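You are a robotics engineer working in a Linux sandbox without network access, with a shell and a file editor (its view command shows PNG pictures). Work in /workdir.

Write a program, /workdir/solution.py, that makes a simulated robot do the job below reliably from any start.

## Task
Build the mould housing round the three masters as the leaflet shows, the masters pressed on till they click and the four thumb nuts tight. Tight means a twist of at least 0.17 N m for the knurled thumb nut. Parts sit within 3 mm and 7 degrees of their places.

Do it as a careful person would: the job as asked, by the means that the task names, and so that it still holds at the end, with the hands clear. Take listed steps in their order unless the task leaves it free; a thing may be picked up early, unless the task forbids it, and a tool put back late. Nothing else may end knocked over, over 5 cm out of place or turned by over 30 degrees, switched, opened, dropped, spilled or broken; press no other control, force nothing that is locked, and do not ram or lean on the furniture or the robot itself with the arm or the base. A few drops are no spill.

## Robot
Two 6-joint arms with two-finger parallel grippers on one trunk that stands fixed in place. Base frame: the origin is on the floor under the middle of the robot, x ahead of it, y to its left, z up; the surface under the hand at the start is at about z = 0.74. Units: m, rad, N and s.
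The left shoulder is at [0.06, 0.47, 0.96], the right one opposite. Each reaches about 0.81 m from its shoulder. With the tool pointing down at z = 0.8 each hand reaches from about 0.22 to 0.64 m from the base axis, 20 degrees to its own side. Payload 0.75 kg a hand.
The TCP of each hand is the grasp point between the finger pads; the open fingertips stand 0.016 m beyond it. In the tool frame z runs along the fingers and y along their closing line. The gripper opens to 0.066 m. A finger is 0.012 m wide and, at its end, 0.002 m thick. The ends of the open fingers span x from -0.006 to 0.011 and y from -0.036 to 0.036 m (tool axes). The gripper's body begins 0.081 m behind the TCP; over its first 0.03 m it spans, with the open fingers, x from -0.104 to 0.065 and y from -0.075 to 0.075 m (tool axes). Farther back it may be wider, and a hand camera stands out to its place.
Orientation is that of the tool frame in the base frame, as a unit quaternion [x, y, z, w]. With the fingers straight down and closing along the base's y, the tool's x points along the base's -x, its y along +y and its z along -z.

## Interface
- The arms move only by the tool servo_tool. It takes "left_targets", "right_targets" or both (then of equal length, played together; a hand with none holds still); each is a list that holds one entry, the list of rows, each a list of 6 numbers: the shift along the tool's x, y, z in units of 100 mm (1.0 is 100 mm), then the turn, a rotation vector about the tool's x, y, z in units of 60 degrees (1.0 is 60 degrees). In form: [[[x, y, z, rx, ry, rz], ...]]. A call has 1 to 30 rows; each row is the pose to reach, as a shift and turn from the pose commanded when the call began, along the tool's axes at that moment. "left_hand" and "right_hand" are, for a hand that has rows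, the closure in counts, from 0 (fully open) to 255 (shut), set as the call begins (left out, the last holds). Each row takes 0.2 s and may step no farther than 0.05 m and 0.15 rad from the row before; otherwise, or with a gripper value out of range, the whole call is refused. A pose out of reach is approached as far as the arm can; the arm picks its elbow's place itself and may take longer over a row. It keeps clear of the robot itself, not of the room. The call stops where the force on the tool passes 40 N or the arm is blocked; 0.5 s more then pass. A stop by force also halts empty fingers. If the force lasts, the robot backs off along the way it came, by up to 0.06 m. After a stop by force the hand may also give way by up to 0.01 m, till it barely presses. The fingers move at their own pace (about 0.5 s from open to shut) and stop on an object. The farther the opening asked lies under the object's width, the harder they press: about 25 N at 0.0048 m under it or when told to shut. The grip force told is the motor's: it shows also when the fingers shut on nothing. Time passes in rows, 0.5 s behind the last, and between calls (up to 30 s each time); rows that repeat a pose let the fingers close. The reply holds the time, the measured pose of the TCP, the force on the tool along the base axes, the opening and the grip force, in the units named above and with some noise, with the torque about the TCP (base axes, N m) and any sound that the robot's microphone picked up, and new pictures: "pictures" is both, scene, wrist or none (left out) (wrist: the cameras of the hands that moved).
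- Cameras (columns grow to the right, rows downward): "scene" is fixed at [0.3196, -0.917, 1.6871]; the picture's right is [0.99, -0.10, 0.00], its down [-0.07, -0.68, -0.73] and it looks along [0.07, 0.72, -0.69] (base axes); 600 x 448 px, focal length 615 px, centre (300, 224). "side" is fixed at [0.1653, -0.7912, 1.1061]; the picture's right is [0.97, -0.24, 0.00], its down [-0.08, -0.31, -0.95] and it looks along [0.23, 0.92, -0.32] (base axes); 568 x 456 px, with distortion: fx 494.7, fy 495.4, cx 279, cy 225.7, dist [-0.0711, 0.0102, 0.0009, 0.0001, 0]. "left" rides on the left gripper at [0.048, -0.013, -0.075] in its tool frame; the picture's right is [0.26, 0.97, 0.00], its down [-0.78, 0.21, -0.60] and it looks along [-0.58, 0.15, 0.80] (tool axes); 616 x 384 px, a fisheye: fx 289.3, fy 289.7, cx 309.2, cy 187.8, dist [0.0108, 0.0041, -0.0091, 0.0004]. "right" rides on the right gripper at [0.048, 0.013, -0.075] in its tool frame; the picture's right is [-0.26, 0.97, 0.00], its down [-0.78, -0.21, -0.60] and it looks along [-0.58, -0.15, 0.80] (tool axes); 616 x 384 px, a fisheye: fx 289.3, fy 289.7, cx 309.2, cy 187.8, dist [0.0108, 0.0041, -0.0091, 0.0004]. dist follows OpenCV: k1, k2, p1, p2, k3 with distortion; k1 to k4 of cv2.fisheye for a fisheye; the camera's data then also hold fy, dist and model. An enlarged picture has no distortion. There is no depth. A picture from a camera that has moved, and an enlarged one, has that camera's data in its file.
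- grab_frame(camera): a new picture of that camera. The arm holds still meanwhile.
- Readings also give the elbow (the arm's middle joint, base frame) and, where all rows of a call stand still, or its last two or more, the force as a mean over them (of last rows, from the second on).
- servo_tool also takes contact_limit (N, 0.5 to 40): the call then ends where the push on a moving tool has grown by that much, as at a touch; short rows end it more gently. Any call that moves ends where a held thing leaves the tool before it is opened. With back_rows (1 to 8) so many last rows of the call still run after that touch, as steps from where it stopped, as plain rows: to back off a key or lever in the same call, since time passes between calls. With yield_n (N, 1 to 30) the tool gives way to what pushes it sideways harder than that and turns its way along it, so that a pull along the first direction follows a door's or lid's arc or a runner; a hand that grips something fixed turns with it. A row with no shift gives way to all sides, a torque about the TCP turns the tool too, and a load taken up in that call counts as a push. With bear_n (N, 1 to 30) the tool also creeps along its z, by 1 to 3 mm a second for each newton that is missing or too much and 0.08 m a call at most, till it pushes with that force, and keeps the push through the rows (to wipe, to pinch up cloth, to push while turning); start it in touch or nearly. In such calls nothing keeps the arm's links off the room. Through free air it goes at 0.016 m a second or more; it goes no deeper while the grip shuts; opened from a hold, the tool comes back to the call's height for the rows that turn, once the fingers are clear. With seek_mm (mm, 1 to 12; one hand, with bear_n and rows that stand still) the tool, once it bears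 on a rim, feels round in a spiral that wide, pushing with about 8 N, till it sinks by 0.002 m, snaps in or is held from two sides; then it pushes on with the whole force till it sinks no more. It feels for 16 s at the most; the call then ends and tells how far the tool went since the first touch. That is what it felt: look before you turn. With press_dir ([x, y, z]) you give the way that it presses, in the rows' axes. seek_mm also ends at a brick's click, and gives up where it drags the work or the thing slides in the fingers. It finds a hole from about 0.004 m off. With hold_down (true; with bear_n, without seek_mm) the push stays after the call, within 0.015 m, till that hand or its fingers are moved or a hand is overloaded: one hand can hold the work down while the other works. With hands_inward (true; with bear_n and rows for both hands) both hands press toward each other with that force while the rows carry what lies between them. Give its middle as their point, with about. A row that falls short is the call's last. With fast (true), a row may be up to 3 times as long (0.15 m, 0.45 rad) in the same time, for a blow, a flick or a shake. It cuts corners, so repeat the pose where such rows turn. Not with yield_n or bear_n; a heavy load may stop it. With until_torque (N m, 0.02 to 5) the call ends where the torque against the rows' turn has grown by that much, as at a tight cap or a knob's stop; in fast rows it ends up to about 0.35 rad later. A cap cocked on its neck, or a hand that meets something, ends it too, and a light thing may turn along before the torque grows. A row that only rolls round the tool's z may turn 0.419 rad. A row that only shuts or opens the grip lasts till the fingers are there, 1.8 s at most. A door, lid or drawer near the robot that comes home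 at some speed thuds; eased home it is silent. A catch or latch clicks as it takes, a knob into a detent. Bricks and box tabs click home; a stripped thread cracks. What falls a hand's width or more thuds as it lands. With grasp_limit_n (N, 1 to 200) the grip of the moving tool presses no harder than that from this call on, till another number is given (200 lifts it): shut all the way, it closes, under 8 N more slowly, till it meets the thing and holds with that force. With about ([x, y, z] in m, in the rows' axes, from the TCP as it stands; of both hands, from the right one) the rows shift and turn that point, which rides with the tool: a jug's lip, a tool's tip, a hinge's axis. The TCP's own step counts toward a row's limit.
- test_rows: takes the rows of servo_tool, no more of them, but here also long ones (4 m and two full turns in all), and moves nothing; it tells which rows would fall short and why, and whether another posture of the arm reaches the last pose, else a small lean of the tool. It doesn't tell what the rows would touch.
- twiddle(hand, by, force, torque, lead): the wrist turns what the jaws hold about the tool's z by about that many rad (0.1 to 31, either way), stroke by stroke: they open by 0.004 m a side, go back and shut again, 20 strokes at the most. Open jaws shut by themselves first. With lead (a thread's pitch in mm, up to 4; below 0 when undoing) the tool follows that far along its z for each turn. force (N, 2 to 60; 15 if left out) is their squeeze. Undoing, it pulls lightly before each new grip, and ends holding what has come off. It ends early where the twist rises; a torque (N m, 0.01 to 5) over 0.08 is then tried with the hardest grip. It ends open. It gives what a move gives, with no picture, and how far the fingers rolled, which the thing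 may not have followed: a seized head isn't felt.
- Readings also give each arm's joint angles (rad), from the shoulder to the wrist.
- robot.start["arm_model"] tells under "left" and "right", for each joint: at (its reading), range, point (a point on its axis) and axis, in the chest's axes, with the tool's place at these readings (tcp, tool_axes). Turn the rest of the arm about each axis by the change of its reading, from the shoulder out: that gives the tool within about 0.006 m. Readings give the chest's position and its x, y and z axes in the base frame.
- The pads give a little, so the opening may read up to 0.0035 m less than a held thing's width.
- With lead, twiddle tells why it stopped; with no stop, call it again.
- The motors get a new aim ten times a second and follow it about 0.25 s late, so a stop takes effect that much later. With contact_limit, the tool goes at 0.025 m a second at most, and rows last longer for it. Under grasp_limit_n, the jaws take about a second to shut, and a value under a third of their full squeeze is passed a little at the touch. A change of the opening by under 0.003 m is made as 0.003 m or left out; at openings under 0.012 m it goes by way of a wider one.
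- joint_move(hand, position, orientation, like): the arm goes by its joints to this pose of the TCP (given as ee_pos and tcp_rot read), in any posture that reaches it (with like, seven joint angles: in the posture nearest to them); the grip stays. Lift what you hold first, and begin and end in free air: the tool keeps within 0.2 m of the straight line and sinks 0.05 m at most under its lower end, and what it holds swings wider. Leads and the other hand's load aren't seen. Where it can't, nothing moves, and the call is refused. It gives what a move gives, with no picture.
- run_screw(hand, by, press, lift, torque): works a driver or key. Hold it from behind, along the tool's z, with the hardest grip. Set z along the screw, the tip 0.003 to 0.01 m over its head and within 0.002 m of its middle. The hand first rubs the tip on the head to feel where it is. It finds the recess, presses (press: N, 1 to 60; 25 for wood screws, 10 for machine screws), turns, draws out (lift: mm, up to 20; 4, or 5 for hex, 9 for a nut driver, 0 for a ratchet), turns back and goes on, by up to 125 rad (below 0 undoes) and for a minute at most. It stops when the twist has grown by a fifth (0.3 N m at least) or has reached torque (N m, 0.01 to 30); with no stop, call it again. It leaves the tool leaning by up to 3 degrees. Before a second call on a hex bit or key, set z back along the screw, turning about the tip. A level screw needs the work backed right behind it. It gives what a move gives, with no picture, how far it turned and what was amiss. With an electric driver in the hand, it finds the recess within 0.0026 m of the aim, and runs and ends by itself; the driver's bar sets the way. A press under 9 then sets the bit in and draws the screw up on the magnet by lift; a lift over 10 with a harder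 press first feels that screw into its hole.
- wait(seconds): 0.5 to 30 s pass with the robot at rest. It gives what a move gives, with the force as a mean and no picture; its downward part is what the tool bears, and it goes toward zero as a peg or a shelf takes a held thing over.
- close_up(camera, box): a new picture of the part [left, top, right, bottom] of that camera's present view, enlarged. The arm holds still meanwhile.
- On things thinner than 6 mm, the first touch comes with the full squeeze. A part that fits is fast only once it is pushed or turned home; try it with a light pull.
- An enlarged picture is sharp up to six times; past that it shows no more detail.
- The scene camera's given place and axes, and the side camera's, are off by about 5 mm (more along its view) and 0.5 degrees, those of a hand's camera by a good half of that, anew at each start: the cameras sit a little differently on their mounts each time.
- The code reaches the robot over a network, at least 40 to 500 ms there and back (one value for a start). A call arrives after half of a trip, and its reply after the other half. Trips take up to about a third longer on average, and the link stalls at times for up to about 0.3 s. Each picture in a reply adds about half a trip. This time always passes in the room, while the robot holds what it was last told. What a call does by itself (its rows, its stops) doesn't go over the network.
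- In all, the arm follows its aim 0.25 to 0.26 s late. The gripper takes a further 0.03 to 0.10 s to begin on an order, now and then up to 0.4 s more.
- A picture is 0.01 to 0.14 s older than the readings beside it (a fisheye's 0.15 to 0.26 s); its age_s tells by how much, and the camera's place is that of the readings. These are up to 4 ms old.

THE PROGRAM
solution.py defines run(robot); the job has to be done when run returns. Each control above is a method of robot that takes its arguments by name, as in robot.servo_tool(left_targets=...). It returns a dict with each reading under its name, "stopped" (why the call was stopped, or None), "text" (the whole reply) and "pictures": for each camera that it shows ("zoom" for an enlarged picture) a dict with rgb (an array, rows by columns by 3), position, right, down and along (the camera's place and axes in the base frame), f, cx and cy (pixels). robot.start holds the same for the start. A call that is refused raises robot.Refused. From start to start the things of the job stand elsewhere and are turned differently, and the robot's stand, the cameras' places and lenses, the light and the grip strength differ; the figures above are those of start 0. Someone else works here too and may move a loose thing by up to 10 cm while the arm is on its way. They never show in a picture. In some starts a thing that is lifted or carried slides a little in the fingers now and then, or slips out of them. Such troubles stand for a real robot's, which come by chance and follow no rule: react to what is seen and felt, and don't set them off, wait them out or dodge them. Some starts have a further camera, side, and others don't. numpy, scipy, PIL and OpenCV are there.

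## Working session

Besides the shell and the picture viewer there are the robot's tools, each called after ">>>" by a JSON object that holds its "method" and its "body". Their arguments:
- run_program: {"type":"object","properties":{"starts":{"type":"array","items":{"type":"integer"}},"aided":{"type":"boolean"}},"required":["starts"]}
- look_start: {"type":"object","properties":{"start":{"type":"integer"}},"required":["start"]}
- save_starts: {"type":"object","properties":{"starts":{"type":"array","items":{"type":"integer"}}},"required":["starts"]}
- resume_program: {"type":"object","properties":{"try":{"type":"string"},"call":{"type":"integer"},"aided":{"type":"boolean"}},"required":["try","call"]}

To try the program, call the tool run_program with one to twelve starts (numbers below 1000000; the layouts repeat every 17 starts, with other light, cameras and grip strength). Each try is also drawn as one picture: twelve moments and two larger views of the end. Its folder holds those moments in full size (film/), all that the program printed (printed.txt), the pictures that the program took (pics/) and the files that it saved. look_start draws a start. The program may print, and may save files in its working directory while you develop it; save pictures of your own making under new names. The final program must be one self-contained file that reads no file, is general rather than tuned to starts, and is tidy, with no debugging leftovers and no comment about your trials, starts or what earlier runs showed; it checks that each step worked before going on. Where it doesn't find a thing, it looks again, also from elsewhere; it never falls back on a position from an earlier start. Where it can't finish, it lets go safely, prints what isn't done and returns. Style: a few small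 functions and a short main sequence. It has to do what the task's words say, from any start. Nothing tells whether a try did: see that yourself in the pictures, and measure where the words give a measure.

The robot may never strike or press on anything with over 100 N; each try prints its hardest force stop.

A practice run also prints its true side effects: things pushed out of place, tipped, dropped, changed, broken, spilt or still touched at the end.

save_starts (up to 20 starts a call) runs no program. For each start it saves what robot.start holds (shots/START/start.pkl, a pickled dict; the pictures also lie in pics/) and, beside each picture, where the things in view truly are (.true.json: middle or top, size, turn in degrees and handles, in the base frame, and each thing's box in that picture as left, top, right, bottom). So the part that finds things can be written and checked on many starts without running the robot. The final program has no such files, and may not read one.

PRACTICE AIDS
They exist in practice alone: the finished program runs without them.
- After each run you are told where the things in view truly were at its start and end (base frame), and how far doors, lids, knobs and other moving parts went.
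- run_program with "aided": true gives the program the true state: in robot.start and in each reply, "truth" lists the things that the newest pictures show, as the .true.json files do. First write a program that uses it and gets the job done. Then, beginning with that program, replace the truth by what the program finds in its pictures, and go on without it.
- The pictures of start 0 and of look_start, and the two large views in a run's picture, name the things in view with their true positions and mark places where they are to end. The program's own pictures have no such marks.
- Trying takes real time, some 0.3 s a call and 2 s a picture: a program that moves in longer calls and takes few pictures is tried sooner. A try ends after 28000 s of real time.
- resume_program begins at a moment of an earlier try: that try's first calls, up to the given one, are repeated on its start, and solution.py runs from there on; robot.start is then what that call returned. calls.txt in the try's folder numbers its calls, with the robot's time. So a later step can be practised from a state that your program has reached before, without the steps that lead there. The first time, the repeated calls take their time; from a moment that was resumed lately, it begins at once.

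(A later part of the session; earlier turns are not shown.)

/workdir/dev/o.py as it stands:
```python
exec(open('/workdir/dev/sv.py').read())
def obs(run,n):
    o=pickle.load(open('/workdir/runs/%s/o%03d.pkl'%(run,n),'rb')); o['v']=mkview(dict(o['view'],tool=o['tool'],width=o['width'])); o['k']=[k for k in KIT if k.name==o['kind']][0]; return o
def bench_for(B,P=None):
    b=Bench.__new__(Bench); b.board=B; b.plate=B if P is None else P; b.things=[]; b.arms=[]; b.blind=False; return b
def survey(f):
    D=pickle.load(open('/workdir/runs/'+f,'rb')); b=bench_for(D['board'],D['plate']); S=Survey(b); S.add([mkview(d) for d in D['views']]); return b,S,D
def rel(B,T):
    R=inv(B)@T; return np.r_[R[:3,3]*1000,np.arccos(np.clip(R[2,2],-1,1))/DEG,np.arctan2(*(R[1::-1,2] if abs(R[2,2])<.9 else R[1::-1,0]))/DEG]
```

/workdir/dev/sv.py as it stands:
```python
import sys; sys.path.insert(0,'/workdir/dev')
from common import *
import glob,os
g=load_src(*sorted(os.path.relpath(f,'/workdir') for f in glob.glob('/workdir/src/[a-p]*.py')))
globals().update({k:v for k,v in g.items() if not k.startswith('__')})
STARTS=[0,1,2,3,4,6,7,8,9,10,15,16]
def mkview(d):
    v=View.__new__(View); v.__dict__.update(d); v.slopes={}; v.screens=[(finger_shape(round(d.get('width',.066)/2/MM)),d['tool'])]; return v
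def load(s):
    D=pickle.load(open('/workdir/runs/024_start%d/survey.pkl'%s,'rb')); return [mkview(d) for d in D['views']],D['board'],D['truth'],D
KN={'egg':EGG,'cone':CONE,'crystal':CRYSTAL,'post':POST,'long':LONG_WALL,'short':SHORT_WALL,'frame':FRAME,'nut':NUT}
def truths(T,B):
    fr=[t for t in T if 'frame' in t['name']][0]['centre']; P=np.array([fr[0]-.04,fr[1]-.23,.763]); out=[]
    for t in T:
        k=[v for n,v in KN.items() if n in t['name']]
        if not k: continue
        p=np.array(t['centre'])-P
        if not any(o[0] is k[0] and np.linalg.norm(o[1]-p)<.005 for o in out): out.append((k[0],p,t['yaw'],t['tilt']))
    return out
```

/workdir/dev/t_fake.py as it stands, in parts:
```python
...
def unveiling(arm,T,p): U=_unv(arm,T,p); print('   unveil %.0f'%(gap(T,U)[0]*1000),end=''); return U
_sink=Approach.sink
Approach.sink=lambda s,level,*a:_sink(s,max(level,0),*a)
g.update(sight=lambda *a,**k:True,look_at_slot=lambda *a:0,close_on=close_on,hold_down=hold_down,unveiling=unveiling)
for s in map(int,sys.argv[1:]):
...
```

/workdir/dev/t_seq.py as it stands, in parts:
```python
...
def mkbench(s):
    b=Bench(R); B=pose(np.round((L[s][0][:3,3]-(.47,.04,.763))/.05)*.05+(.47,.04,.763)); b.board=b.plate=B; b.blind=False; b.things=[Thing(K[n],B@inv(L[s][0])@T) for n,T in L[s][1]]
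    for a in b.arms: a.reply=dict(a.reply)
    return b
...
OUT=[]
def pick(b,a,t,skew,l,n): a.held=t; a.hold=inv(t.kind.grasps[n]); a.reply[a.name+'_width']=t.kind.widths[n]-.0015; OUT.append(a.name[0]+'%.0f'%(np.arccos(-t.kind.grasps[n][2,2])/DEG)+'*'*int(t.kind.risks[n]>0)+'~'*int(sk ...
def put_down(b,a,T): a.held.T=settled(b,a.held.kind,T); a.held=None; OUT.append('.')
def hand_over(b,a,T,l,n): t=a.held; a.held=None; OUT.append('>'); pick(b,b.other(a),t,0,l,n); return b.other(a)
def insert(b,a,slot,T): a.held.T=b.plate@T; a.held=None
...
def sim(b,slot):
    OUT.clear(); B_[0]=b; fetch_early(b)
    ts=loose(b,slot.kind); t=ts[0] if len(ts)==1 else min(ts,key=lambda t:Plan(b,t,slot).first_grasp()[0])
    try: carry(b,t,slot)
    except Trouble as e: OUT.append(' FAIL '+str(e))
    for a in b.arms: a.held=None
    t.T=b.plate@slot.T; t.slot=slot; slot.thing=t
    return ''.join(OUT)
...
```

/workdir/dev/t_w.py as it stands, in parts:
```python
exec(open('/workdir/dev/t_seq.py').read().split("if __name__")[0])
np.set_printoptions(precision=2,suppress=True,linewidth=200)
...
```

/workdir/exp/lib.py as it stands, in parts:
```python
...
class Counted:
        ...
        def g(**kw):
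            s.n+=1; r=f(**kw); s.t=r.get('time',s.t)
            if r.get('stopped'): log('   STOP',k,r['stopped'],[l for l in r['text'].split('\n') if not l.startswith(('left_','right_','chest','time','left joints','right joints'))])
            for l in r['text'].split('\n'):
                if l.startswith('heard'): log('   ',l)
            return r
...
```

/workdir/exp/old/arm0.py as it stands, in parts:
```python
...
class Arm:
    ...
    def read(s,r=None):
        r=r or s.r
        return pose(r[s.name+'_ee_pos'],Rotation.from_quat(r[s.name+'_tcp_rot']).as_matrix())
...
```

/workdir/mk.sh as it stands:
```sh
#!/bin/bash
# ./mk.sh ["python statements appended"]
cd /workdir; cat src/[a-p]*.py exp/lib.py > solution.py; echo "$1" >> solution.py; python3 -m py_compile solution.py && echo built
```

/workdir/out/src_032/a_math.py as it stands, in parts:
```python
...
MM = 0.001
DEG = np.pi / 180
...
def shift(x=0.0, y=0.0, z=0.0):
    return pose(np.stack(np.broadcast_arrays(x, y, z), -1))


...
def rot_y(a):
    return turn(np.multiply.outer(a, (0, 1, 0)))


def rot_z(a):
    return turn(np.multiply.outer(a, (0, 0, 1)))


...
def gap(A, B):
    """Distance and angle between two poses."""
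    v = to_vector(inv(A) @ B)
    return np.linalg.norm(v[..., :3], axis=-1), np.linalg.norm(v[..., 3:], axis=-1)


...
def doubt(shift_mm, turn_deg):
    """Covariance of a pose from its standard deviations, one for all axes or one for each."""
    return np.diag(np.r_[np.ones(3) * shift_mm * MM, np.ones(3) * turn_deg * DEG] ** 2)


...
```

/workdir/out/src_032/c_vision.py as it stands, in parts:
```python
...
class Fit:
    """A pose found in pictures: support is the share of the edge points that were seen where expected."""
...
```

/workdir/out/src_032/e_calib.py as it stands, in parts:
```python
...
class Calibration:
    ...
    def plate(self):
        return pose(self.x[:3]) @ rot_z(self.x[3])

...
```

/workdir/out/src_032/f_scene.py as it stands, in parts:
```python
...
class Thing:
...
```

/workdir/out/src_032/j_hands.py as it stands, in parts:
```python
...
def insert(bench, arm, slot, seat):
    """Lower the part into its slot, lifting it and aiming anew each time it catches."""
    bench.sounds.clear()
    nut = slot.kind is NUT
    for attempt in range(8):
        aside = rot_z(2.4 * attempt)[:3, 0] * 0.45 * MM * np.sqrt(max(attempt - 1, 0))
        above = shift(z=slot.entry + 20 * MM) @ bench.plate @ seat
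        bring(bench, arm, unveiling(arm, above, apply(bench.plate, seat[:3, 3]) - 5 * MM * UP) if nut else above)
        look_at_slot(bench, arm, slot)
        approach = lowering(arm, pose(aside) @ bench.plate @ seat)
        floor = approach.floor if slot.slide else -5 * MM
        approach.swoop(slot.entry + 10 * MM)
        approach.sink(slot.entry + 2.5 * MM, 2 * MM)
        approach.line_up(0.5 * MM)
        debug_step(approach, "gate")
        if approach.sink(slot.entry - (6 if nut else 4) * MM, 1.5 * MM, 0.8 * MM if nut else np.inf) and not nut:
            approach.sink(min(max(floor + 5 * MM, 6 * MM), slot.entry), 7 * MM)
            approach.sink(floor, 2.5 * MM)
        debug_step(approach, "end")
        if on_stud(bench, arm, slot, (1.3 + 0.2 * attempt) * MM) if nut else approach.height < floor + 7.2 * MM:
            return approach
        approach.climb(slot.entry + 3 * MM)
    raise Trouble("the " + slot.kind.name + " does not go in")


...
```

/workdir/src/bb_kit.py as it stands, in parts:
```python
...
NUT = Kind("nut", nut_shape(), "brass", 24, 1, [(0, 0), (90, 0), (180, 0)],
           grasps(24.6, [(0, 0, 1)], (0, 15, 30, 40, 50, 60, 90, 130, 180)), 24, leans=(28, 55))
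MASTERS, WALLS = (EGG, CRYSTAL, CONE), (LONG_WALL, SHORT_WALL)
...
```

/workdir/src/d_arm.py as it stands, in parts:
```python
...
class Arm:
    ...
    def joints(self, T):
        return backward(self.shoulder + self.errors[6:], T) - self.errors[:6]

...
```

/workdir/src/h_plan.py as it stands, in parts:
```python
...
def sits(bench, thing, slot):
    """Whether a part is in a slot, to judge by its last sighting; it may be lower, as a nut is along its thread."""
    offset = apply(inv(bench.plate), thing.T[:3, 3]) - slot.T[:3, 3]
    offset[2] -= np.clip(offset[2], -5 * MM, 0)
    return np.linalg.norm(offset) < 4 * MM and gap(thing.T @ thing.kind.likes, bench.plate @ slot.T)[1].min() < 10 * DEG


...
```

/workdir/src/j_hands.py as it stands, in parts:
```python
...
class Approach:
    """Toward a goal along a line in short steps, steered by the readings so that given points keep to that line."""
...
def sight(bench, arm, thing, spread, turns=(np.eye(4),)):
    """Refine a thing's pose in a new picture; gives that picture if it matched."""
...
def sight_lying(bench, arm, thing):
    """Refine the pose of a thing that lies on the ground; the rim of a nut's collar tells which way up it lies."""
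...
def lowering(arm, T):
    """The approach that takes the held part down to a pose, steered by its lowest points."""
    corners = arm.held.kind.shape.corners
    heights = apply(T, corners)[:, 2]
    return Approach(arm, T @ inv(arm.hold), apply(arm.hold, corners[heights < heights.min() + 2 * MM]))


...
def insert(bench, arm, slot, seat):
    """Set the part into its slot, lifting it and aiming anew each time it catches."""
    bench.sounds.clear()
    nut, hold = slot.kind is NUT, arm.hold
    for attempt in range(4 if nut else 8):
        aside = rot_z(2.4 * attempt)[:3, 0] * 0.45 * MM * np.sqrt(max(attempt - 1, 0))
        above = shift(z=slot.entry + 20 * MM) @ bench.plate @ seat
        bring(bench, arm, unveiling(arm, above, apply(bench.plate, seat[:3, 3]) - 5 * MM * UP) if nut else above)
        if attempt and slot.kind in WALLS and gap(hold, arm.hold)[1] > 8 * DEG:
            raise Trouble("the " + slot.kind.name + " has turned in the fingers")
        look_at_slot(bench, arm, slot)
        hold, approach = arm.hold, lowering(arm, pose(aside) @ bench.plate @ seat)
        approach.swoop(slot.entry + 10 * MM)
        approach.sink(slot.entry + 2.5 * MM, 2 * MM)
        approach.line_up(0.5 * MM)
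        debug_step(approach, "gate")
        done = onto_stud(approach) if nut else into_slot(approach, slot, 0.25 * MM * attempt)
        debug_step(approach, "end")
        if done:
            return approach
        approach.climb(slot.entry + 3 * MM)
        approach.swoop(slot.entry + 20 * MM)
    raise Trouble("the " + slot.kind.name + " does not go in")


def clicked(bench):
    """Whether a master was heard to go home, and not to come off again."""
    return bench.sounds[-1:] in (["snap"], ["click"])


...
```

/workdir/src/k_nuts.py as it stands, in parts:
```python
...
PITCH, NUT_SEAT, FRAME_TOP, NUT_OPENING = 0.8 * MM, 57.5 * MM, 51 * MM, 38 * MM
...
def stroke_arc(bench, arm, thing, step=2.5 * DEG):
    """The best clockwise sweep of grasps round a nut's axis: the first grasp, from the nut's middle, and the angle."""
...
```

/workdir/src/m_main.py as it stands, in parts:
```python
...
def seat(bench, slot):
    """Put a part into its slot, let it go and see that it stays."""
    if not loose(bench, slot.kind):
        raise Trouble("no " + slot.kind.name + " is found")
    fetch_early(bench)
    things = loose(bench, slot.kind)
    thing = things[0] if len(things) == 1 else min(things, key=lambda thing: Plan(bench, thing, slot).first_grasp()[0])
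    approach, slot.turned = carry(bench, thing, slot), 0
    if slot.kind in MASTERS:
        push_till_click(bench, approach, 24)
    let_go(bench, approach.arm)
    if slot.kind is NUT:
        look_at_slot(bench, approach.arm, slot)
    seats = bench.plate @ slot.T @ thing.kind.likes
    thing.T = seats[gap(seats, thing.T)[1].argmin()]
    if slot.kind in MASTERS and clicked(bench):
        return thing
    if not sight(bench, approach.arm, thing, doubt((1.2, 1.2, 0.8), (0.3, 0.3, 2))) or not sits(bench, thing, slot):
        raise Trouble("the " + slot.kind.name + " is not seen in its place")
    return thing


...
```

```bash
cd /workdir && cat > /tmp/e3.py <<'E'
import sys; sys.path.insert(0,'dev'); from ed import *
K,D,G,H,I,J,N,M=['src/%s.py'%n for n in 'bb_kit d_arm g_bench h_plan i_find j_hands k_nuts m_main'.split()]
sub(M,'''    if slot.kind in MASTERS and clicked(bench):
        return thing
    if not sight(bench, approach.arm, thing, doubt((1.2, 1.2, 0.8), (0.3, 0.3, 2))) or not sits(bench, thing, slot):
''','''    seen = sight(bench, approach.arm, thing, doubt((1.2, 1.2, 0.8), (0.3, 0.3, 2))) and sits(bench, thing, slot)
    if not seen and not (slot.kind in MASTERS and clicked(bench)):
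''')
sub(J,'nut, hold = slot.kind is NUT, arm.hold','nut, holds = slot.kind is NUT, []')
sub(J,'''        if attempt and slot.kind in WALLS and gap(hold, arm.hold)[1] > 8 * DEG:''','''        holds.append(arm.hold)
        if slot.kind in WALLS and gap(holds[0], arm.hold)[1] > 8 * DEG:''')
sub(J,'hold, approach = arm.hold, lowering(','approach = lowering(')
sub('dev/t_seq.py',"+'~'*int(skew!=0))\n","+'~'*int(skew!=0)); return True\n")
sub('dev/t_fake.py','_sink=Approach.sink\nApproach.sink=lambda s,level,*a:_sink(s,max(level,0),*a)','_sink=Approach.sink\nApproach.sink=lambda s,level,*a:_sink(s,max(level,0),*a) and level!=-4.3*MM')
sub('dev/t_fake.py','g.update(sight=lambda *a,**k:True,','g.update(fit_pose=lambda *a,**k:Fit(0,0),sight=lambda *a,**k:True,')
E
python3 /tmp/e3.py; cat > /tmp/t2.py <<'E'
__name__='x'; exec(open('/workdir/dev/t_seq.py').read())
for s in (0,2,3,4,10):
    b=mkbench(s); b.things=[]
    for sl in b.slots: t=Thing(sl.kind,b.plate@sl.T); t.slot=sl; sl.thing=t; b.things.append(t)
    out=[]
    for sl in b.slots[12:]:
        arm=b.arms[int(sl.T[1,3]<0)]; first,span=stroke_arc(b,arm,sl.thing)
        P=shift(*sl.thing.T[:2,3],b.plate[2,3]+NUT_SEAT)@rot_z(-np.linspace(0,span,20))@first
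        out.append('%s lean %.0f span %.0f elbow %.2f'%(arm.name[0],np.arccos(min(-first[2,2],1))/DEG,span/DEG,arm.joints(P)[:,2].min()))
    print(s,' | '.join(out))
for s,p in ((0,(-.11,-.15)),(10,(-.14,.17)),(2,(.0,.2))):
    b=mkbench(s); b.things=[]
    for sl in b.slots[:12]: t=Thing(sl.kind,b.plate@sl.T); t.slot=sl; sl.thing=t; b.things.append(t)
    b.things.append(Thing(NUT,b.board@shift(*p,-.0055)@rot_y(np.pi))); print(s,sim(b,b.slots[12]))
E
python3 /tmp/t2.py; python3 dev/t_fake.py 10 | tail -8
```

```text
0 r lean 35 span 117 elbow 0.81 | l lean 0 span 167 elbow 0.75 | r lean 0 span 167 elbow 0.85 | l lean 0 span 167 elbow 1.30
2 r lean 48 span 38 elbow 0.66 | l lean 0 span 167 elbow 0.87 | r lean 42 span 80 elbow 0.81 | l lean 0 span 167 elbow 1.43
3 r lean 42 span 90 elbow 0.81 | l lean 25 span 115 elbow 0.80 | r lean 25 span 138 elbow 0.80 | l lean 0 span 167 elbow 1.05
4 r lean 42 span 90 elbow 0.83 | l lean 0 span 167 elbow 1.03 | r lean 25 span 128 elbow 0.81 | l lean 0 span 167 elbow 1.50
10 r lean 48 span 32 elbow 0.68 | l lean 35 span 112 elbow 0.82 | r lean 42 span 82 elbow 0.84 | l lean 0 span 167 elbow 0.96
0  nut(8)r130. nut(4)r40
10  nut(9)l130. nut(4)l40
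2  nut(12)l130. nut(4)l40
10 slot 11 calls 491 time 762
   unveil 30   nut right span 32 pace 8 turned 2275 time 411
   unveil 25   nut left span 112 pace 9 turned 2268 time 196
   unveil 0   nut right span 82 pace 8 turned 2298 time 237
   unveil 5   nut left span 167 pace 23 turned 2282 time 95
10 slot 15 calls 1064 time 1965
peak MB 189.188 now 137.508 :	   89372 kB
RssFile:
```

```bash
cd /workdir && python3 dev/t_find.py 0 4 9 2>&1 | tail -12; cat > /tmp/t3.py <<'E'
exec(open('/workdir/dev/o.py').read())
g['debug_fit']=lambda *a:0
for run,n in [('032_start46',131),('032_start46',176),('030_start43',123),('032_start47',4)]:
    o=obs(run,n); b=bench_for(o['board']); t=Thing(NUT,o['T0']); b.things=[t]
    class A:
        held=None
        def look(s,*a): return o['v']
    for k in range(2):
        sight_lying(b,A(),t); print(run,n,rel(b.board,t.T).round(1))
E
python3 /tmp/t3.py; ./mk.sh "MAXTROUBLE=12"; rm -rf out/src_033; cp -r src out/src_033
```

```text
== start 0 time 13.9 min acc 0.55 rej []
   again nut [  20.167 -354.616  -10.7  ]
== start 4 time 19.4 min acc 0.52 rej [0.53, 0.37, 0.42, 0.38, 0.43, 0.34]
  nut        at [  23. -351.  -11.] tilt 90: err [-2.8 -3.5  0.3] tilt 90
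   again crystal [-98.035  70.192  -0.749]
   again post [-63.946 250.133  11.873]
   again post [-127.718  378.383   -8.786]
== start 9 time 19.3 min acc 0.49 rej [0.5, 0.37, 0.5, 0.5, 0.37, 0.22, 0.51, 0.48, 0.34, 0.32, 0.3, 0.48, 0.51]
  post       at [-125.  378.  -11.] tilt 90: err [-2.5  0.5  2.4] tilt 80
  nut        at [ -24. -350.  -14.] tilt 29: err [-0.7 -1.1 -1.8] tilt 30
032_start46 131 [-111.4 -153.8   -5.5  180.   -56.1]
032_start46 131 [-111.5 -153.7   -5.3  179.4  -56.1]
032_start46 176 [-143.8  174.5   -5.5  180.    63.4]
032_start46 176 [-144.1  173.7   -4.6  178.9   61.9]
030_start43 123 [147.6 169.3 -16.5 180.  179.4]
030_start43 123 [147.2 169.2 -17.5 179.6 179.4]
032_start47 4 [-144.1  163.7   -4.6    0.2 -106.3]
032_start47 4 [-144.1  163.8   -4.6    0.2 -106.8]
built
```

>>> {"method": "run_program", "body": {"starts": [69,70,71,72,74,75,76,77,78,81,82,84]}}

```text
start 69: the program ran to its end; ended at 2063 s after 1308 calls; force stops 0; side effects: none; picture: runs/033_start69/film.png
truly, at the start (base frame, m): slotted corner post middle [0.357, 0.334, 0.775], turned -176.0 degrees; slotted corner post middle [0.384, 0.172, 0.775], turned 95.0 degrees; slotted corner post middle [0.287, 0.195, 0.775], turned -82.0 degrees; slotted corner post middle [0.325, 0.279, 0.775], turned 40.0 degrees; long acrylic wall middle [0.55, -0.185, 0.773], turned -90.0 degrees; long acrylic wall middle [0.495, -0.185, 0.773], turned -90.0 degrees; short acrylic wall middle [0.44, -0.185, 0.773], turned -90.0 degrees; short acrylic wall middle [0.385, -0.185, 0.773], turned -90.0 degrees; black clamp frame middle [0.51, 0.27, 0.766], turned -90.0 degrees; orange egg master middle [0.37, 0.024, 0.763], turned 86.0 degrees; purple crystal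 master middle [0.375, 0.07, 0.762], turned 11.0 degrees; red cone master middle [0.335, 0.08, 0.769], turned -90.0 degrees; knurled thumb nut middle [0.408, -0.102, 0.757], turned 157.0 degrees; knurled thumb nut middle [0.314, -0.087, 0.757], turned 47.0 degrees; knurled thumb nut middle [0.293, -0.291, 0.757], turned -63.0 degrees; knurled thumb nut middle [0.392, -0.314, 0.746], turned 167.0 degrees
truly, at the end (base frame, m): slotted corner post middle [0.517, -0.033, 0.784], turned -180.0 degrees; slotted corner post middle [0.425, 0.117, 0.784], turned 90.0 degrees; slotted corner post middle [0.427, -0.033, 0.784], turned 0.0 degrees; slotted corner post middle [0.516, 0.118, 0.784], turned -90.0 degrees; long acrylic wall middle [0.427, 0.042, 0.785], turned -89.0 degrees; long acrylic wall middle [0.517, 0.043, 0.785], turned -90.0 degrees; short acrylic wall middle [0.472, 0.117, 0.785], turned -179.0 degrees; short acrylic wall middle [0.473, -0.033, 0.785], turned 180.0 degrees; black clamp frame middle [0.471, 0.041, 0.811], turned -90.0 degrees; orange egg master middle [0.471, 0.082, 0.78], turned -63.0 degrees; purple crystal master middle [0.471, 0.042, 0.781], turned -91.0 degrees; red cone master middle [0.471, 0.002, 0.781], turned -45.0 degrees; knurled thumb nut middle [0.426, 0.117, 0.82], turned 43.0 degrees; knurled thumb nut middle [0.516, 0.117, 0.82], turned 147.0 degrees; knurled thumb nut middle [0.516, -0.033, 0.82], turned 106.0 degrees; knurled thumb nut middle [0.426, -0.033, 0.82], turned -109.0 degrees
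DONE
calls 1308 time 2063 cpu 66

start 70: the program ran to its end; ended at 2117 s after 1541 calls; force stops 0; side effects: none; picture: runs/033_start70/film.png
truly, at the start (base frame, m): slotted corner post middle [0.349, 0.282, 0.775], turned -162.0 degrees; slotted corner post middle [0.433, 0.38, 0.775], turned 40.0 degrees; slotted corner post middle [0.353, 0.373, 0.775], turned 99.0 degrees; slotted corner post middle [0.473, 0.277, 0.775], turned -123.0 degrees; long acrylic wall middle [0.6, -0.085, 0.773], turned -90.0 degrees; long acrylic wall middle [0.545, -0.085, 0.773], turned -90.0 degrees; short acrylic wall middle [0.49, -0.085, 0.773], turned -90.0 degrees; short acrylic wall middle [0.435, -0.085, 0.773], turned -90.0 degrees; black clamp frame middle [0.56, 0.37, 0.766], turned -90.0 degrees; orange egg master middle [0.406, 0.103, 0.762], turned -168.0 degrees; purple crystal master middle [0.385, 0.24, 0.769], turned -90.0 degrees; red cone master middle [0.412, 0.154, 0.759], turned 145.0 degrees; knurled thumb nut middle [0.634, 0.153, 0.757], turned 147.0 degrees; knurled thumb nut middle [0.327, -0.051, 0.751], turned -61.0 degrees; knurled thumb nut middle [0.457, -0.188, 0.757], turned -139.0 degrees; knurled thumb nut middle [0.571, -0.184, 0.757], turned -155.0 degrees
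truly, at the end (base frame, m): slotted corner post middle [0.562, 0.216, 0.784], turned 0.0 degrees; slotted corner post middle [0.474, 0.065, 0.784], turned 179.0 degrees; slotted corner post middle [0.564, 0.066, 0.784], turned 0.0 degrees; slotted corner post middle [0.472, 0.215, 0.784], turned 89.0 degrees; long acrylic wall middle [0.473, 0.14, 0.785], turned -90.0 degrees; long acrylic wall middle [0.563, 0.14, 0.785], turned 91.0 degrees; short acrylic wall middle [0.519, 0.066, 0.785], turned -180.0 degrees; short acrylic wall middle [0.518, 0.215, 0.785], turned 1.0 degrees; black clamp frame middle [0.518, 0.141, 0.811], turned -90.0 degrees; orange egg master middle [0.517, 0.181, 0.78], turned -155.0 degrees; purple crystal master middle [0.518, 0.141, 0.781], turned 149.0 degrees; red cone master middle [0.518, 0.101, 0.781], turned 124.0 degrees; knurled thumb nut middle [0.563, 0.066, 0.82], turned -171.0 degrees; knurled thumb nut middle [0.562, 0.216, 0.82], turned -68.0 degrees; knurled thumb nut middle [0.473, 0.066, 0.82], turned -151.0 degrees; knurled thumb nut middle [0.472, 0.216, 0.82], turned -100.0 degrees
Mishap: the nut is not where it was
DONE
calls 1541 time 2116 cpu 88

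start 71: the program ran to its end; ended at 2316 s after 1652 calls; force stops 0; side effects: none; picture: runs/033_start71/film.png
truly, at the start (base frame, m): slotted corner post middle [0.535, 0.431, 0.752], turned -7.0 degrees; slotted corner post middle [0.403, 0.249, 0.775], turned -35.0 degrees; slotted corner post middle [0.438, 0.421, 0.752], turned -166.0 degrees; slotted corner post middle [0.301, -0.02, 0.752], turned -173.0 degrees; long acrylic wall middle [0.6, -0.185, 0.773], turned -90.0 degrees; long acrylic wall middle [0.545, -0.185, 0.773], turned -90.0 degrees; short acrylic wall middle [0.49, -0.185, 0.773], turned -90.0 degrees; short acrylic wall middle [0.435, -0.185, 0.773], turned -90.0 degrees; black clamp frame middle [0.56, 0.27, 0.766], turned -90.0 degrees; orange egg master middle [0.385, 0.02, 0.768], turned -90.0 degrees; purple crystal master middle [0.403, 0.095, 0.762], turned -105.0 degrees; red cone master middle [0.426, -0.035, 0.759], turned -97.0 degrees; knurled thumb nut middle [0.623, -0.083, 0.757], turned -76.0 degrees; knurled thumb nut middle [0.347, -0.17, 0.757], turned -142.0 degrees; knurled thumb nut middle [0.394, -0.289, 0.757], turned -1.0 degrees; knurled thumb nut middle [0.459, -0.281, 0.757], turned 32.0 degrees
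truly, at the end (base frame, m): slotted corner post middle [0.476, -0.036, 0.784], turned 89.0 degrees; slotted corner post middle [0.566, -0.037, 0.784], turned -1.0 degrees; slotted corner post middle [0.568, 0.113, 0.784], turned -91.0 degrees; slotted corner post middle [0.478, 0.115, 0.784], turned 179.0 degrees; long acrylic wall middle [0.478, 0.039, 0.785], turned -91.0 degrees; long acrylic wall middle [0.567, 0.037, 0.785], turned 89.0 degrees; short acrylic wall middle [0.522, -0.037, 0.785], turned 179.0 degrees; short acrylic wall middle [0.524, 0.113, 0.785], turned 179.0 degrees; black clamp frame middle [0.521, 0.039, 0.811], turned -91.0 degrees; orange egg master middle [0.522, 0.079, 0.78], turned -64.0 degrees; purple crystal master middle [0.522, 0.039, 0.781], turned -152.0 degrees; red cone master middle [0.521, -0.001, 0.781], turned -176.0 degrees; knurled thumb nut middle [0.475, -0.035, 0.82], turned -133.0 degrees; knurled thumb nut middle [0.565, -0.037, 0.82], turned 47.0 degrees; knurled thumb nut middle [0.614, 0.005, 0.757], turned -107.0 degrees; knurled thumb nut middle [0.568, 0.113, 0.82], turned 36.0 degrees
Mishap: the nut is not seen in its place
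Mishap: the right arm was stopped on its way
Mishap: no way is found to take the nut to its place
Mishap: no way is found to take the nut to its place
Mishap: no way is found to take the nut to its place
Mishap: no way is found to take the nut to its place
Mishap: no way is found to take the nut to its place
Mishap: no way is found to take the nut to its place
Mishap: no way is found to take the nut to its place
GAVE UP at 15
calls 1652 time 2316 cpu 164

start 72: the program ran to its end; ended at 1932 s after 1319 calls; force stops 0; side effects: none; picture: runs/033_start72/film.png
truly, at the start (base frame, m): slotted corner post middle [0.402, 0.297, 0.775], turned 162.0 degrees; slotted corner post middle [0.401, 0.466, 0.752], turned -58.0 degrees; slotted corner post middle [0.628, 0.333, 0.752], turned -20.0 degrees; slotted corner post middle [0.58, 0.033, 0.775], turned -32.0 degrees; long acrylic wall middle [0.55, -0.135, 0.773], turned -90.0 degrees; long acrylic wall middle [0.495, -0.135, 0.773], turned -90.0 degrees; short acrylic wall middle [0.44, -0.135, 0.773], turned -90.0 degrees; short acrylic wall middle [0.385, -0.135, 0.773], turned -90.0 degrees; black clamp frame middle [0.51, 0.32, 0.766], turned -90.0 degrees; orange egg master middle [0.331, 0.038, 0.762], turned 150.0 degrees; purple crystal master middle [0.335, 0.19, 0.769], turned -90.0 degrees; red cone master middle [0.348, 0.091, 0.759], turned 101.0 degrees; knurled thumb nut middle [0.287, -0.204, 0.757], turned 175.0 degrees; knurled thumb nut middle [0.303, -0.075, 0.757], turned -11.0 degrees; knurled thumb nut middle [0.358, -0.301, 0.746], turned -40.0 degrees; knurled thumb nut middle [0.493, -0.261, 0.752], turned -180.0 degrees
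truly, at the end (base frame, m): slotted corner post middle [0.519, 0.013, 0.784], turned -180.0 degrees; slotted corner post middle [0.43, 0.012, 0.784], turned -89.0 degrees; slotted corner post middle [0.428, 0.163, 0.784], turned -179.0 degrees; slotted corner post middle [0.518, 0.163, 0.784], turned -89.0 degrees; long acrylic wall middle [0.429, 0.088, 0.785], turned -90.0 degrees; long acrylic wall middle [0.519, 0.088, 0.785], turned 90.0 degrees; short acrylic wall middle [0.474, 0.013, 0.785], turned -179.0 degrees; short acrylic wall middle [0.474, 0.162, 0.785], turned -1.0 degrees; black clamp frame middle [0.473, 0.088, 0.811], turned -90.0 degrees; orange egg master middle [0.474, 0.127, 0.78], turned 18.0 degrees; purple crystal master middle [0.474, 0.087, 0.781], turned 90.0 degrees; red cone master middle [0.474, 0.047, 0.781], turned 136.0 degrees; knurled thumb nut middle [0.518, 0.163, 0.82], turned -175.0 degrees; knurled thumb nut middle [0.519, 0.013, 0.82], turned -98.0 degrees; knurled thumb nut middle [0.429, 0.012, 0.82], turned 142.0 degrees; knurled thumb nut middle [0.428, 0.162, 0.82], turned -124.0 degrees
DONE
calls 1319 time 1932 cpu 75

start 74: the program ran to its end; ended at 2263 s after 1518 calls; force stops 0; side effects: none; picture: runs/033_start74/film.png
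truly, at the start (base frame, m): slotted corner post middle [0.303, 0.218, 0.775], turned 106.0 degrees; slotted corner post middle [0.306, 0.123, 0.775], turned 128.0 degrees; slotted corner post middle [0.63, 0.208, 0.752], turned 84.0 degrees; slotted corner post middle [0.291, 0.358, 0.775], turned 57.0 degrees; long acrylic wall middle [0.55, -0.185, 0.773], turned -90.0 degrees; long acrylic wall middle [0.495, -0.185, 0.773], turned -90.0 degrees; short acrylic wall middle [0.44, -0.185, 0.773], turned -90.0 degrees; short acrylic wall middle [0.385, -0.185, 0.773], turned -90.0 degrees; black clamp frame middle [0.51, 0.27, 0.766], turned -90.0 degrees; orange egg master middle [0.335, 0.02, 0.768], turned -90.0 degrees; purple crystal master middle [0.367, -0.053, 0.762], turned 56.0 degrees; red cone master middle [0.335, 0.08, 0.769], turned -90.0 degrees; knurled thumb nut middle [0.408, 0.222, 0.757], turned 136.0 degrees; knurled thumb nut middle [0.315, -0.188, 0.757], turned -8.0 degrees; knurled thumb nut middle [0.328, -0.344, 0.746], turned -24.0 degrees; knurled thumb nut middle [0.402, -0.276, 0.757], turned -37.0 degrees
truly, at the end (base frame, m): slotted corner post middle [0.428, -0.045, 0.784], turned -86.0 degrees; slotted corner post middle [0.519, -0.039, 0.784], turned -176.0 degrees; slotted corner post middle [0.419, 0.104, 0.784], turned -176.0 degrees; slotted corner post middle [0.509, 0.111, 0.784], turned -86.0 degrees; long acrylic wall middle [0.424, 0.029, 0.785], turned -87.0 degrees; long acrylic wall middle [0.515, 0.036, 0.785], turned -86.0 degrees; short acrylic wall middle [0.465, 0.107, 0.785], turned -176.0 degrees; short acrylic wall middle [0.474, -0.043, 0.785], turned -176.0 degrees; black clamp frame middle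 [0.47, 0.032, 0.811], turned -86.0 degrees; orange egg master middle [0.466, 0.073, 0.78], turned 65.0 degrees; purple crystal master middle [0.468, 0.033, 0.781], turned -27.0 degrees; red cone master middle [0.471, -0.007, 0.781], turned 137.0 degrees; knurled thumb nut middle [0.508, 0.111, 0.82], turned -25.0 degrees; knurled thumb nut middle [0.418, 0.105, 0.82], turned 159.0 degrees; knurled thumb nut middle [0.518, -0.039, 0.82], turned 75.0 degrees; knurled thumb nut middle [0.429, -0.045, 0.82], turned 154.0 degrees
Mishap: the right arm was stopped
Mishap: the long wall has turned in the fingers
DONE
calls 1518 time 2263 cpu 83

start 75: the program ran to its end; ended at 1821 s after 1389 calls; force stops 0; side effects: none; picture: runs/033_start75/film.png
truly, at the start (base frame, m): slotted corner post middle [0.35, 0.307, 0.775], turned -128.0 degrees; slotted corner post middle [0.425, 0.189, 0.775], turned -69.0 degrees; slotted corner post middle [0.408, 0.375, 0.775], turned 46.0 degrees; slotted corner post middle [0.288, 0.277, 0.775], turned 122.0 degrees; long acrylic wall middle [0.55, -0.185, 0.773], turned -90.0 degrees; long acrylic wall middle [0.495, -0.185, 0.773], turned -90.0 degrees; short acrylic wall middle [0.44, -0.185, 0.773], turned -90.0 degrees; short acrylic wall middle [0.385, -0.185, 0.773], turned -90.0 degrees; black clamp frame middle [0.51, 0.27, 0.766], turned -90.0 degrees; orange egg master middle [0.366, -0.047, 0.762], turned 96.0 degrees; purple crystal master middle [0.335, 0.14, 0.769], turned -90.0 degrees; red cone master middle [0.332, 0.064, 0.759], turned 34.0 degrees; knurled thumb nut middle [0.346, -0.135, 0.757], turned -144.0 degrees; knurled thumb nut middle [0.309, 0.199, 0.757], turned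 -159.0 degrees; knurled thumb nut middle [0.426, -0.258, 0.757], turned -173.0 degrees; knurled thumb nut middle [0.497, -0.311, 0.749], turned -92.0 degrees
truly, at the end (base frame, m): slotted corner post middle [0.43, -0.036, 0.784], turned 0.0 degrees; slotted corner post middle [0.428, 0.114, 0.784], turned -90.0 degrees; slotted corner post middle [0.52, -0.035, 0.784], turned -90.0 degrees; slotted corner post middle [0.519, 0.115, 0.784], turned 0.0 degrees; long acrylic wall middle [0.381, 0.04, 0.76], turned -79.0 degrees; long acrylic wall middle [0.519, 0.041, 0.785], turned -90.0 degrees; short acrylic wall middle [0.476, -0.035, 0.785], turned -180.0 degrees; short acrylic wall middle [0.474, 0.114, 0.785], turned -179.0 degrees; black clamp frame middle [0.475, 0.04, 0.811], turned -90.0 degrees; orange egg master middle [0.473, 0.08, 0.78], turned 115.0 degrees; purple crystal master middle [0.474, 0.04, 0.781], turned -31.0 degrees; red cone master middle [0.474, 0.0, 0.781], turned 46.0 degrees; knurled thumb nut middle [0.429, -0.036, 0.82], turned 59.0 degrees; knurled thumb nut middle [0.518, 0.115, 0.82], turned 0.0 degrees; knurled thumb nut middle [0.519, -0.035, 0.82], turned -122.0 degrees; knurled thumb nut middle [0.428, 0.114, 0.82], turned -31.0 degrees
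Mishap: the nut is not seen in its place
DONE
calls 1389 time 1821 cpu 72

start 76: the program ran to its end; ended at 2446 s after 1469 calls; force stops 1, the hardest at 40 N; side effects: none; picture: runs/033_start76/film.png
truly, at the start (base frame, m): slotted corner post middle [0.637, 0.194, 0.752], turned -94.0 degrees; slotted corner post middle [0.294, 0.094, 0.775], turned -17.0 degrees; slotted corner post middle [0.311, 0.04, 0.775], turned 80.0 degrees; slotted corner post middle [0.336, 0.364, 0.775], turned 101.0 degrees; long acrylic wall middle [0.55, -0.185, 0.773], turned -90.0 degrees; long acrylic wall middle [0.495, -0.185, 0.773], turned -90.0 degrees; short acrylic wall middle [0.44, -0.185, 0.773], turned -90.0 degrees; short acrylic wall middle [0.385, -0.185, 0.773], turned -90.0 degrees; black clamp frame middle [0.51, 0.27, 0.766], turned -90.0 degrees; orange egg master middle [0.366, 0.006, 0.762], turned 113.0 degrees; purple crystal master middle [0.354, 0.125, 0.762], turned 62.0 degrees; red cone master middle [0.362, 0.074, 0.759], turned 85.0 degrees; knurled thumb nut middle [0.598, 0.12, 0.752], turned 98.0 degrees; knurled thumb nut middle [0.385, -0.096, 0.757], turned -150.0 degrees; knurled thumb nut middle [0.461, -0.31, 0.749], turned 8.0 degrees; knurled thumb nut middle [0.344, -0.342, 0.746], turned -92.0 degrees
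truly, at the end (base frame, m): slotted corner post middle [0.424, 0.115, 0.784], turned 1.0 degrees; slotted corner post middle [0.427, -0.035, 0.784], turned 1.0 degrees; slotted corner post middle [0.518, -0.032, 0.784], turned 2.0 degrees; slotted corner post middle [0.513, 0.117, 0.784], turned -88.0 degrees; long acrylic wall middle [0.426, 0.04, 0.785], turned -89.0 degrees; long acrylic wall middle [0.516, 0.043, 0.785], turned -88.0 degrees; short acrylic wall middle [0.473, -0.034, 0.785], turned -178.0 degrees; short acrylic wall middle [0.469, 0.116, 0.785], turned -178.0 degrees; black clamp frame middle [0.471, 0.042, 0.811], turned -88.0 degrees; orange egg master middle [0.469, 0.081, 0.78], turned -34.0 degrees; purple crystal master middle [0.47, 0.041, 0.781], turned 91.0 degrees; red cone master middle [0.472, 0.001, 0.781], turned 46.0 degrees; knurled thumb nut middle [0.423, 0.115, 0.82], turned -3.0 degrees; knurled thumb nut middle [0.513, 0.117, 0.82], turned -177.0 degrees; knurled thumb nut middle [0.428, -0.035, 0.82], turned 73.0 degrees; knurled thumb nut middle [0.518, -0.033, 0.82], turned 16.0 degrees
Mishap: the nut is not seen in the hand
Mishap: the left arm was stopped
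DONE
calls 1469 time 2446 cpu 90

start 77: the program ran to its end; ended at 2570 s after 1721 calls; force stops 1, the hardest at 40 N; side effects: none; picture: runs/033_start77/film.png
truly, at the start (base frame, m): slotted corner post middle [0.407, 0.29, 0.775], turned -119.0 degrees; slotted corner post middle [0.321, -0.052, 0.775], turned -5.0 degrees; slotted corner post middle [0.345, 0.418, 0.752], turned 17.0 degrees; slotted corner post middle [0.442, 0.396, 0.764], turned -91.0 degrees; long acrylic wall middle [0.55, -0.185, 0.773], turned -90.0 degrees; long acrylic wall middle [0.495, -0.185, 0.773], turned -90.0 degrees; short acrylic wall middle [0.44, -0.185, 0.773], turned -90.0 degrees; short acrylic wall middle [0.385, -0.185, 0.773], turned -90.0 degrees; black clamp frame middle [0.51, 0.27, 0.766], turned -90.0 degrees; orange egg master middle [0.372, -0.053, 0.762], turned -58.0 degrees; purple crystal master middle [0.373, 0.11, 0.762], turned 171.0 degrees; red cone master middle [0.34, 0.063, 0.759], turned 161.0 degrees; knurled thumb nut middle [0.317, 0.197, 0.757], turned -25.0 degrees; knurled thumb nut middle [0.272, -0.134, 0.746], turned 119.0 degrees; knurled thumb nut middle [0.446, -0.31, 0.749], turned -3.0 degrees; knurled thumb nut middle [0.356, -0.345, 0.746], turned 52.0 degrees
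truly, at the end (base frame, m): slotted corner post middle [0.513, 0.124, 0.784], turned 2.0 degrees; slotted corner post middle [0.52, -0.026, 0.784], turned 2.0 degrees; slotted corner post middle [0.43, -0.03, 0.784], turned 92.0 degrees; slotted corner post middle [0.423, 0.12, 0.784], turned 91.0 degrees; long acrylic wall middle [0.427, 0.045, 0.785], turned 93.0 degrees; long acrylic wall middle [0.517, 0.048, 0.785], turned -87.0 degrees; short acrylic wall middle [0.475, -0.028, 0.785], turned -178.0 degrees; short acrylic wall middle [0.468, 0.121, 0.785], turned -177.0 degrees; black clamp frame middle [0.471, 0.047, 0.811], turned -88.0 degrees; orange egg master middle [0.469, 0.086, 0.78], turned 43.0 degrees; purple crystal master middle [0.471, 0.046, 0.781], turned 91.0 degrees; red cone master middle [0.473, 0.006, 0.781], turned -124.0 degrees; knurled thumb nut middle [0.513, 0.123, 0.82], turned -31.0 degrees; knurled thumb nut middle [0.429, -0.03, 0.82], turned -75.0 degrees; knurled thumb nut middle [0.423, 0.119, 0.82], turned -123.0 degrees; knurled thumb nut middle [0.519, -0.027, 0.82], turned -161.0 degrees
Mishap: the left arm was stopped on its way
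Mishap: the right arm was stopped on its way
Mishap: no way is found to take the long wall to its place
Mishap: the right arm was stopped
Mishap: the right arm was stopped on its way
Mishap: the nut is not where it was
Mishap: the left arm was stopped
DONE
calls 1721 time 2570 cpu 138

start 78: the program ran to its end; ended at 1527 s after 1219 calls; force stops 0; side effects: none; picture: runs/033_start78/film.png
truly, at the start (base frame, m): slotted corner post middle [0.429, 0.287, 0.775], turned 68.0 degrees; slotted corner post middle [0.365, 0.237, 0.764], turned 160.0 degrees; slotted corner post middle [0.429, 0.422, 0.775], turned 147.0 degrees; slotted corner post middle [0.463, 0.471, 0.752], turned -153.0 degrees; long acrylic wall middle [0.65, -0.135, 0.773], turned -90.0 degrees; long acrylic wall middle [0.595, -0.135, 0.773], turned -90.0 degrees; short acrylic wall middle [0.54, -0.135, 0.773], turned -90.0 degrees; short acrylic wall middle [0.485, -0.135, 0.773], turned -90.0 degrees; black clamp frame middle [0.61, 0.32, 0.766], turned -90.0 degrees; orange egg master middle [0.441, 0.027, 0.763], turned -76.0 degrees; purple crystal master middle [0.438, 0.085, 0.762], turned -78.0 degrees; red cone master middle [0.435, 0.13, 0.769], turned -90.0 degrees; knurled thumb nut middle [0.393, 0.001, 0.757], turned -31.0 degrees; knurled thumb nut middle [0.45, -0.098, 0.757], turned 81.0 degrees; knurled thumb nut middle [0.509, -0.295, 0.746], turned 7.0 degrees; knurled thumb nut middle [0.451, -0.222, 0.757], turned 158.0 degrees
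truly, at the end (base frame, m): slotted corner post middle [0.509, 0.014, 0.787], turned -170.0 degrees; slotted corner post middle [0.616, 0.015, 0.784], turned 90.0 degrees; slotted corner post middle [0.615, 0.165, 0.784], turned -90.0 degrees; slotted corner post middle [0.524, 0.165, 0.784], turned -91.0 degrees; long acrylic wall middle [0.525, 0.088, 0.785], turned 90.0 degrees; long acrylic wall middle [0.615, 0.089, 0.785], turned 90.0 degrees; short acrylic wall middle [0.571, 0.014, 0.785], turned -180.0 degrees; short acrylic wall middle [0.571, 0.164, 0.785], turned -179.0 degrees; black clamp frame middle [0.571, 0.09, 0.812], turned -90.0 degrees; orange egg master middle [0.57, 0.13, 0.78], turned -138.0 degrees; purple crystal master middle [0.57, 0.09, 0.781], turned -91.0 degrees; red cone master middle [0.57, 0.05, 0.781], turned -76.0 degrees; knurled thumb nut middle [0.615, 0.015, 0.825], turned -51.0 degrees; knurled thumb nut middle [0.45, -0.098, 0.757], turned 81.0 degrees; knurled thumb nut middle [0.509, -0.295, 0.746], turned 7.0 degrees; knurled thumb nut middle [0.451, -0.222, 0.757], turned 158.0 degrees
Mishap: the right hand cannot turn the nut
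Mishap: the right hand cannot turn the nut
Mishap: the right hand cannot turn the nut
Mishap: the right hand cannot turn the nut
Mishap: the right hand cannot turn the nut
Mishap: the right hand cannot turn the nut
Mishap: the right hand cannot turn the nut
GAVE UP at 12
calls 1219 time 1527 cpu 124

start 81: the program ran to its end; ended at 535 s after 388 calls; force stops 0; side effects: none; picture: runs/033_start81/film.png
truly, at the start (base frame, m): slotted corner post middle [0.286, 0.14, 0.775], turned -113.0 degrees; slotted corner post middle [0.396, 0.37, 0.775], turned 160.0 degrees; slotted corner post middle [0.272, 0.288, 0.764], turned 180.0 degrees; slotted corner post middle [0.288, 0.353, 0.775], turned -162.0 degrees; long acrylic wall middle [0.55, -0.185, 0.773], turned -90.0 degrees; long acrylic wall middle [0.495, -0.185, 0.773], turned -90.0 degrees; short acrylic wall middle [0.44, -0.185, 0.773], turned -90.0 degrees; short acrylic wall middle [0.385, -0.185, 0.773], turned -90.0 degrees; black clamp frame middle [0.51, 0.27, 0.766], turned -90.0 degrees; orange egg master middle [0.374, -0.027, 0.762], turned 34.0 degrees; purple crystal master middle [0.355, 0.13, 0.762], turned -9.0 degrees; red cone master middle [0.369, 0.063, 0.759], turned 89.0 degrees; knurled thumb nut middle [0.294, -0.083, 0.757], turned -63.0 degrees; knurled thumb nut middle [0.575, 0.012, 0.757], turned -48.0 degrees; knurled thumb nut middle [0.517, -0.289, 0.757], turned -34.0 degrees; knurled thumb nut middle [0.434, -0.315, 0.746], turned 172.0 degrees
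truly, at the end (base frame, m): slotted corner post middle [0.286, 0.14, 0.775], turned -113.0 degrees; slotted corner post middle [0.396, 0.37, 0.775], turned 160.0 degrees; slotted corner post middle [0.272, 0.288, 0.764], turned 180.0 degrees; slotted corner post middle [0.288, 0.353, 0.775], turned -162.0 degrees; long acrylic wall middle [0.55, -0.185, 0.773], turned -90.0 degrees; long acrylic wall middle [0.495, -0.185, 0.773], turned -90.0 degrees; short acrylic wall middle [0.44, -0.185, 0.773], turned -90.0 degrees; short acrylic wall middle [0.385, -0.185, 0.773], turned -90.0 degrees; black clamp frame middle [0.51, 0.27, 0.766], turned -90.0 degrees; orange egg master middle [0.469, 0.081, 0.78], turned -7.0 degrees; purple crystal master middle [0.469, 0.041, 0.781], turned -30.0 degrees; red cone master middle [0.35, 0.285, 0.759], turned 124.0 degrees; knurled thumb nut middle [0.294, -0.083, 0.757], turned -63.0 degrees; knurled thumb nut middle [0.327, 0.205, 0.757], turned -126.0 degrees; knurled thumb nut middle [0.517, -0.289, 0.757], turned -34.0 degrees; knurled thumb nut middle [0.434, -0.315, 0.746], turned 172.0 degrees
Mishap: the cone does not get down to the board
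Mishap: the left arm was stopped on its way
Mishap: the left arm was stopped on its way
Mishap: the left arm was stopped on its way
Mishap: the left arm was stopped on its way
Mishap: the left arm was stopped on its way
Mishap: the left arm was stopped on its way
GAVE UP at 2
calls 388 time 535 cpu 44

start 82: the program ran to its end; ended at 2364 s after 1547 calls; force stops 1, the hardest at 147 N; side effects: none; picture: runs/033_start82/film.png
truly, at the start (base frame, m): slotted corner post middle [0.566, 0.198, 0.775], turned 108.0 degrees; slotted corner post middle [0.39, 0.284, 0.775], turned 69.0 degrees; slotted corner post middle [0.334, 0.478, 0.752], turned -17.0 degrees; slotted corner post middle [0.328, 0.239, 0.775], turned -3.0 degrees; long acrylic wall middle [0.55, -0.135, 0.773], turned -90.0 degrees; long acrylic wall middle [0.495, -0.135, 0.773], turned -90.0 degrees; short acrylic wall middle [0.44, -0.135, 0.773], turned -90.0 degrees; short acrylic wall middle [0.385, -0.135, 0.773], turned -90.0 degrees; black clamp frame middle [0.51, 0.32, 0.766], turned -90.0 degrees; orange egg master middle [0.347, -0.008, 0.762], turned -111.0 degrees; purple crystal master middle [0.335, 0.19, 0.769], turned -90.0 degrees; red cone master middle [0.355, 0.139, 0.759], turned -144.0 degrees; knurled thumb nut middle [0.296, 0.03, 0.757], turned -81.0 degrees; knurled thumb nut middle [0.6, -0.079, 0.746], turned -168.0 degrees; knurled thumb nut middle [0.376, -0.226, 0.757], turned -16.0 degrees; knurled thumb nut middle [0.366, -0.288, 0.746], turned -144.0 degrees
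truly, at the end (base frame, m): slotted corner post middle [0.426, 0.015, 0.784], turned 92.0 degrees; slotted corner post middle [0.516, 0.017, 0.784], turned -179.0 degrees; slotted corner post middle [0.422, 0.165, 0.784], turned 1.0 degrees; slotted corner post middle [0.513, 0.166, 0.784], turned -179.0 degrees; long acrylic wall middle [0.424, 0.089, 0.785], turned -89.0 degrees; long acrylic wall middle [0.515, 0.092, 0.785], turned 91.0 degrees; short acrylic wall middle [0.471, 0.016, 0.785], turned -179.0 degrees; short acrylic wall middle [0.469, 0.165, 0.785], turned 1.0 degrees; black clamp frame middle [0.469, 0.091, 0.811], turned -90.0 degrees; orange egg master middle [0.469, 0.13, 0.78], turned 103.0 degrees; purple crystal master middle [0.469, 0.09, 0.781], turned -89.0 degrees; red cone master middle [0.47, 0.05, 0.781], turned 1.0 degrees; knurled thumb nut middle [0.516, 0.016, 0.82], turned -87.0 degrees; knurled thumb nut middle [0.423, 0.165, 0.82], turned -38.0 degrees; knurled thumb nut middle [0.426, 0.015, 0.82], turned 27.0 degrees; knurled thumb nut middle [0.513, 0.166, 0.82], turned 31.0 degrees
Mishap: the right arm was stopped at the nut
Mishap: the nut is not seen on its stud
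DONE
calls 1547 time 2364 cpu 110

start 84: the program ran to its end; ended at 3236 s after 2417 calls; force stops 1, the hardest at 43 N; side effects: none; picture: runs/033_start84/film.png
truly, at the start (base frame, m): slotted corner post middle [0.463, 0.266, 0.775], turned 27.0 degrees; slotted corner post middle [0.435, 0.482, 0.752], turned -99.0 degrees; slotted corner post middle [0.502, 0.424, 0.775], turned -18.0 degrees; slotted corner post middle [0.425, 0.325, 0.775], turned 106.0 degrees; long acrylic wall middle [0.65, -0.135, 0.773], turned -90.0 degrees; long acrylic wall middle [0.595, -0.135, 0.773], turned -90.0 degrees; short acrylic wall middle [0.54, -0.135, 0.773], turned -90.0 degrees; short acrylic wall middle [0.485, -0.135, 0.773], turned -90.0 degrees; black clamp frame middle [0.61, 0.32, 0.766], turned -90.0 degrees; orange egg master middle [0.435, 0.07, 0.768], turned -90.0 degrees; purple crystal master middle [0.435, 0.19, 0.769], turned -90.0 degrees; red cone master middle [0.478, -0.001, 0.759], turned -63.0 degrees; knurled thumb nut middle [0.666, 0.129, 0.757], turned -105.0 degrees; knurled thumb nut middle [0.396, 0.071, 0.757], turned -5.0 degrees; knurled thumb nut middle [0.462, -0.277, 0.746], turned 132.0 degrees; knurled thumb nut middle [0.602, -0.262, 0.752], turned -17.0 degrees
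truly, at the end (base frame, m): slotted corner post middle [0.513, 0.017, 0.784], turned 1.0 degrees; slotted corner post middle [0.513, 0.167, 0.784], turned 90.0 degrees; slotted corner post middle [0.603, 0.167, 0.784], turned -91.0 degrees; slotted corner post middle [0.603, 0.017, 0.784], turned 0.0 degrees; long acrylic wall middle [0.513, 0.092, 0.785], turned -90.0 degrees; long acrylic wall middle [0.604, 0.091, 0.785], turned 90.0 degrees; short acrylic wall middle [0.559, 0.017, 0.785], turned 179.0 degrees; short acrylic wall middle [0.559, 0.168, 0.785], turned -180.0 degrees; black clamp frame middle [0.557, 0.092, 0.811], turned -90.0 degrees; orange egg master middle [0.558, 0.133, 0.78], turned -69.0 degrees; purple crystal master middle [0.558, 0.093, 0.781], turned -30.0 degrees; red cone master middle [0.558, 0.053, 0.781], turned 150.0 degrees; knurled thumb nut middle [0.603, 0.018, 0.82], turned -174.0 degrees; knurled thumb nut middle [0.603, 0.168, 0.82], turned -139.0 degrees; knurled thumb nut middle [0.513, 0.017, 0.82], turned -34.0 degrees; knurled thumb nut middle [0.513, 0.167, 0.82], turned -33.0 degrees
Mishap: the cone does not click
Mishap: the long wall has turned in the fingers
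Mishap: the right arm was stopped
Mishap: the nut is not where it was
Mishap: the nut is not seen in its place
Mishap: no way is found to take the nut to its place
Mishap: the nut does not go in
Mishap: the nut is not seen in its place
DONE
calls 2417 time 3236 cpu 161
```

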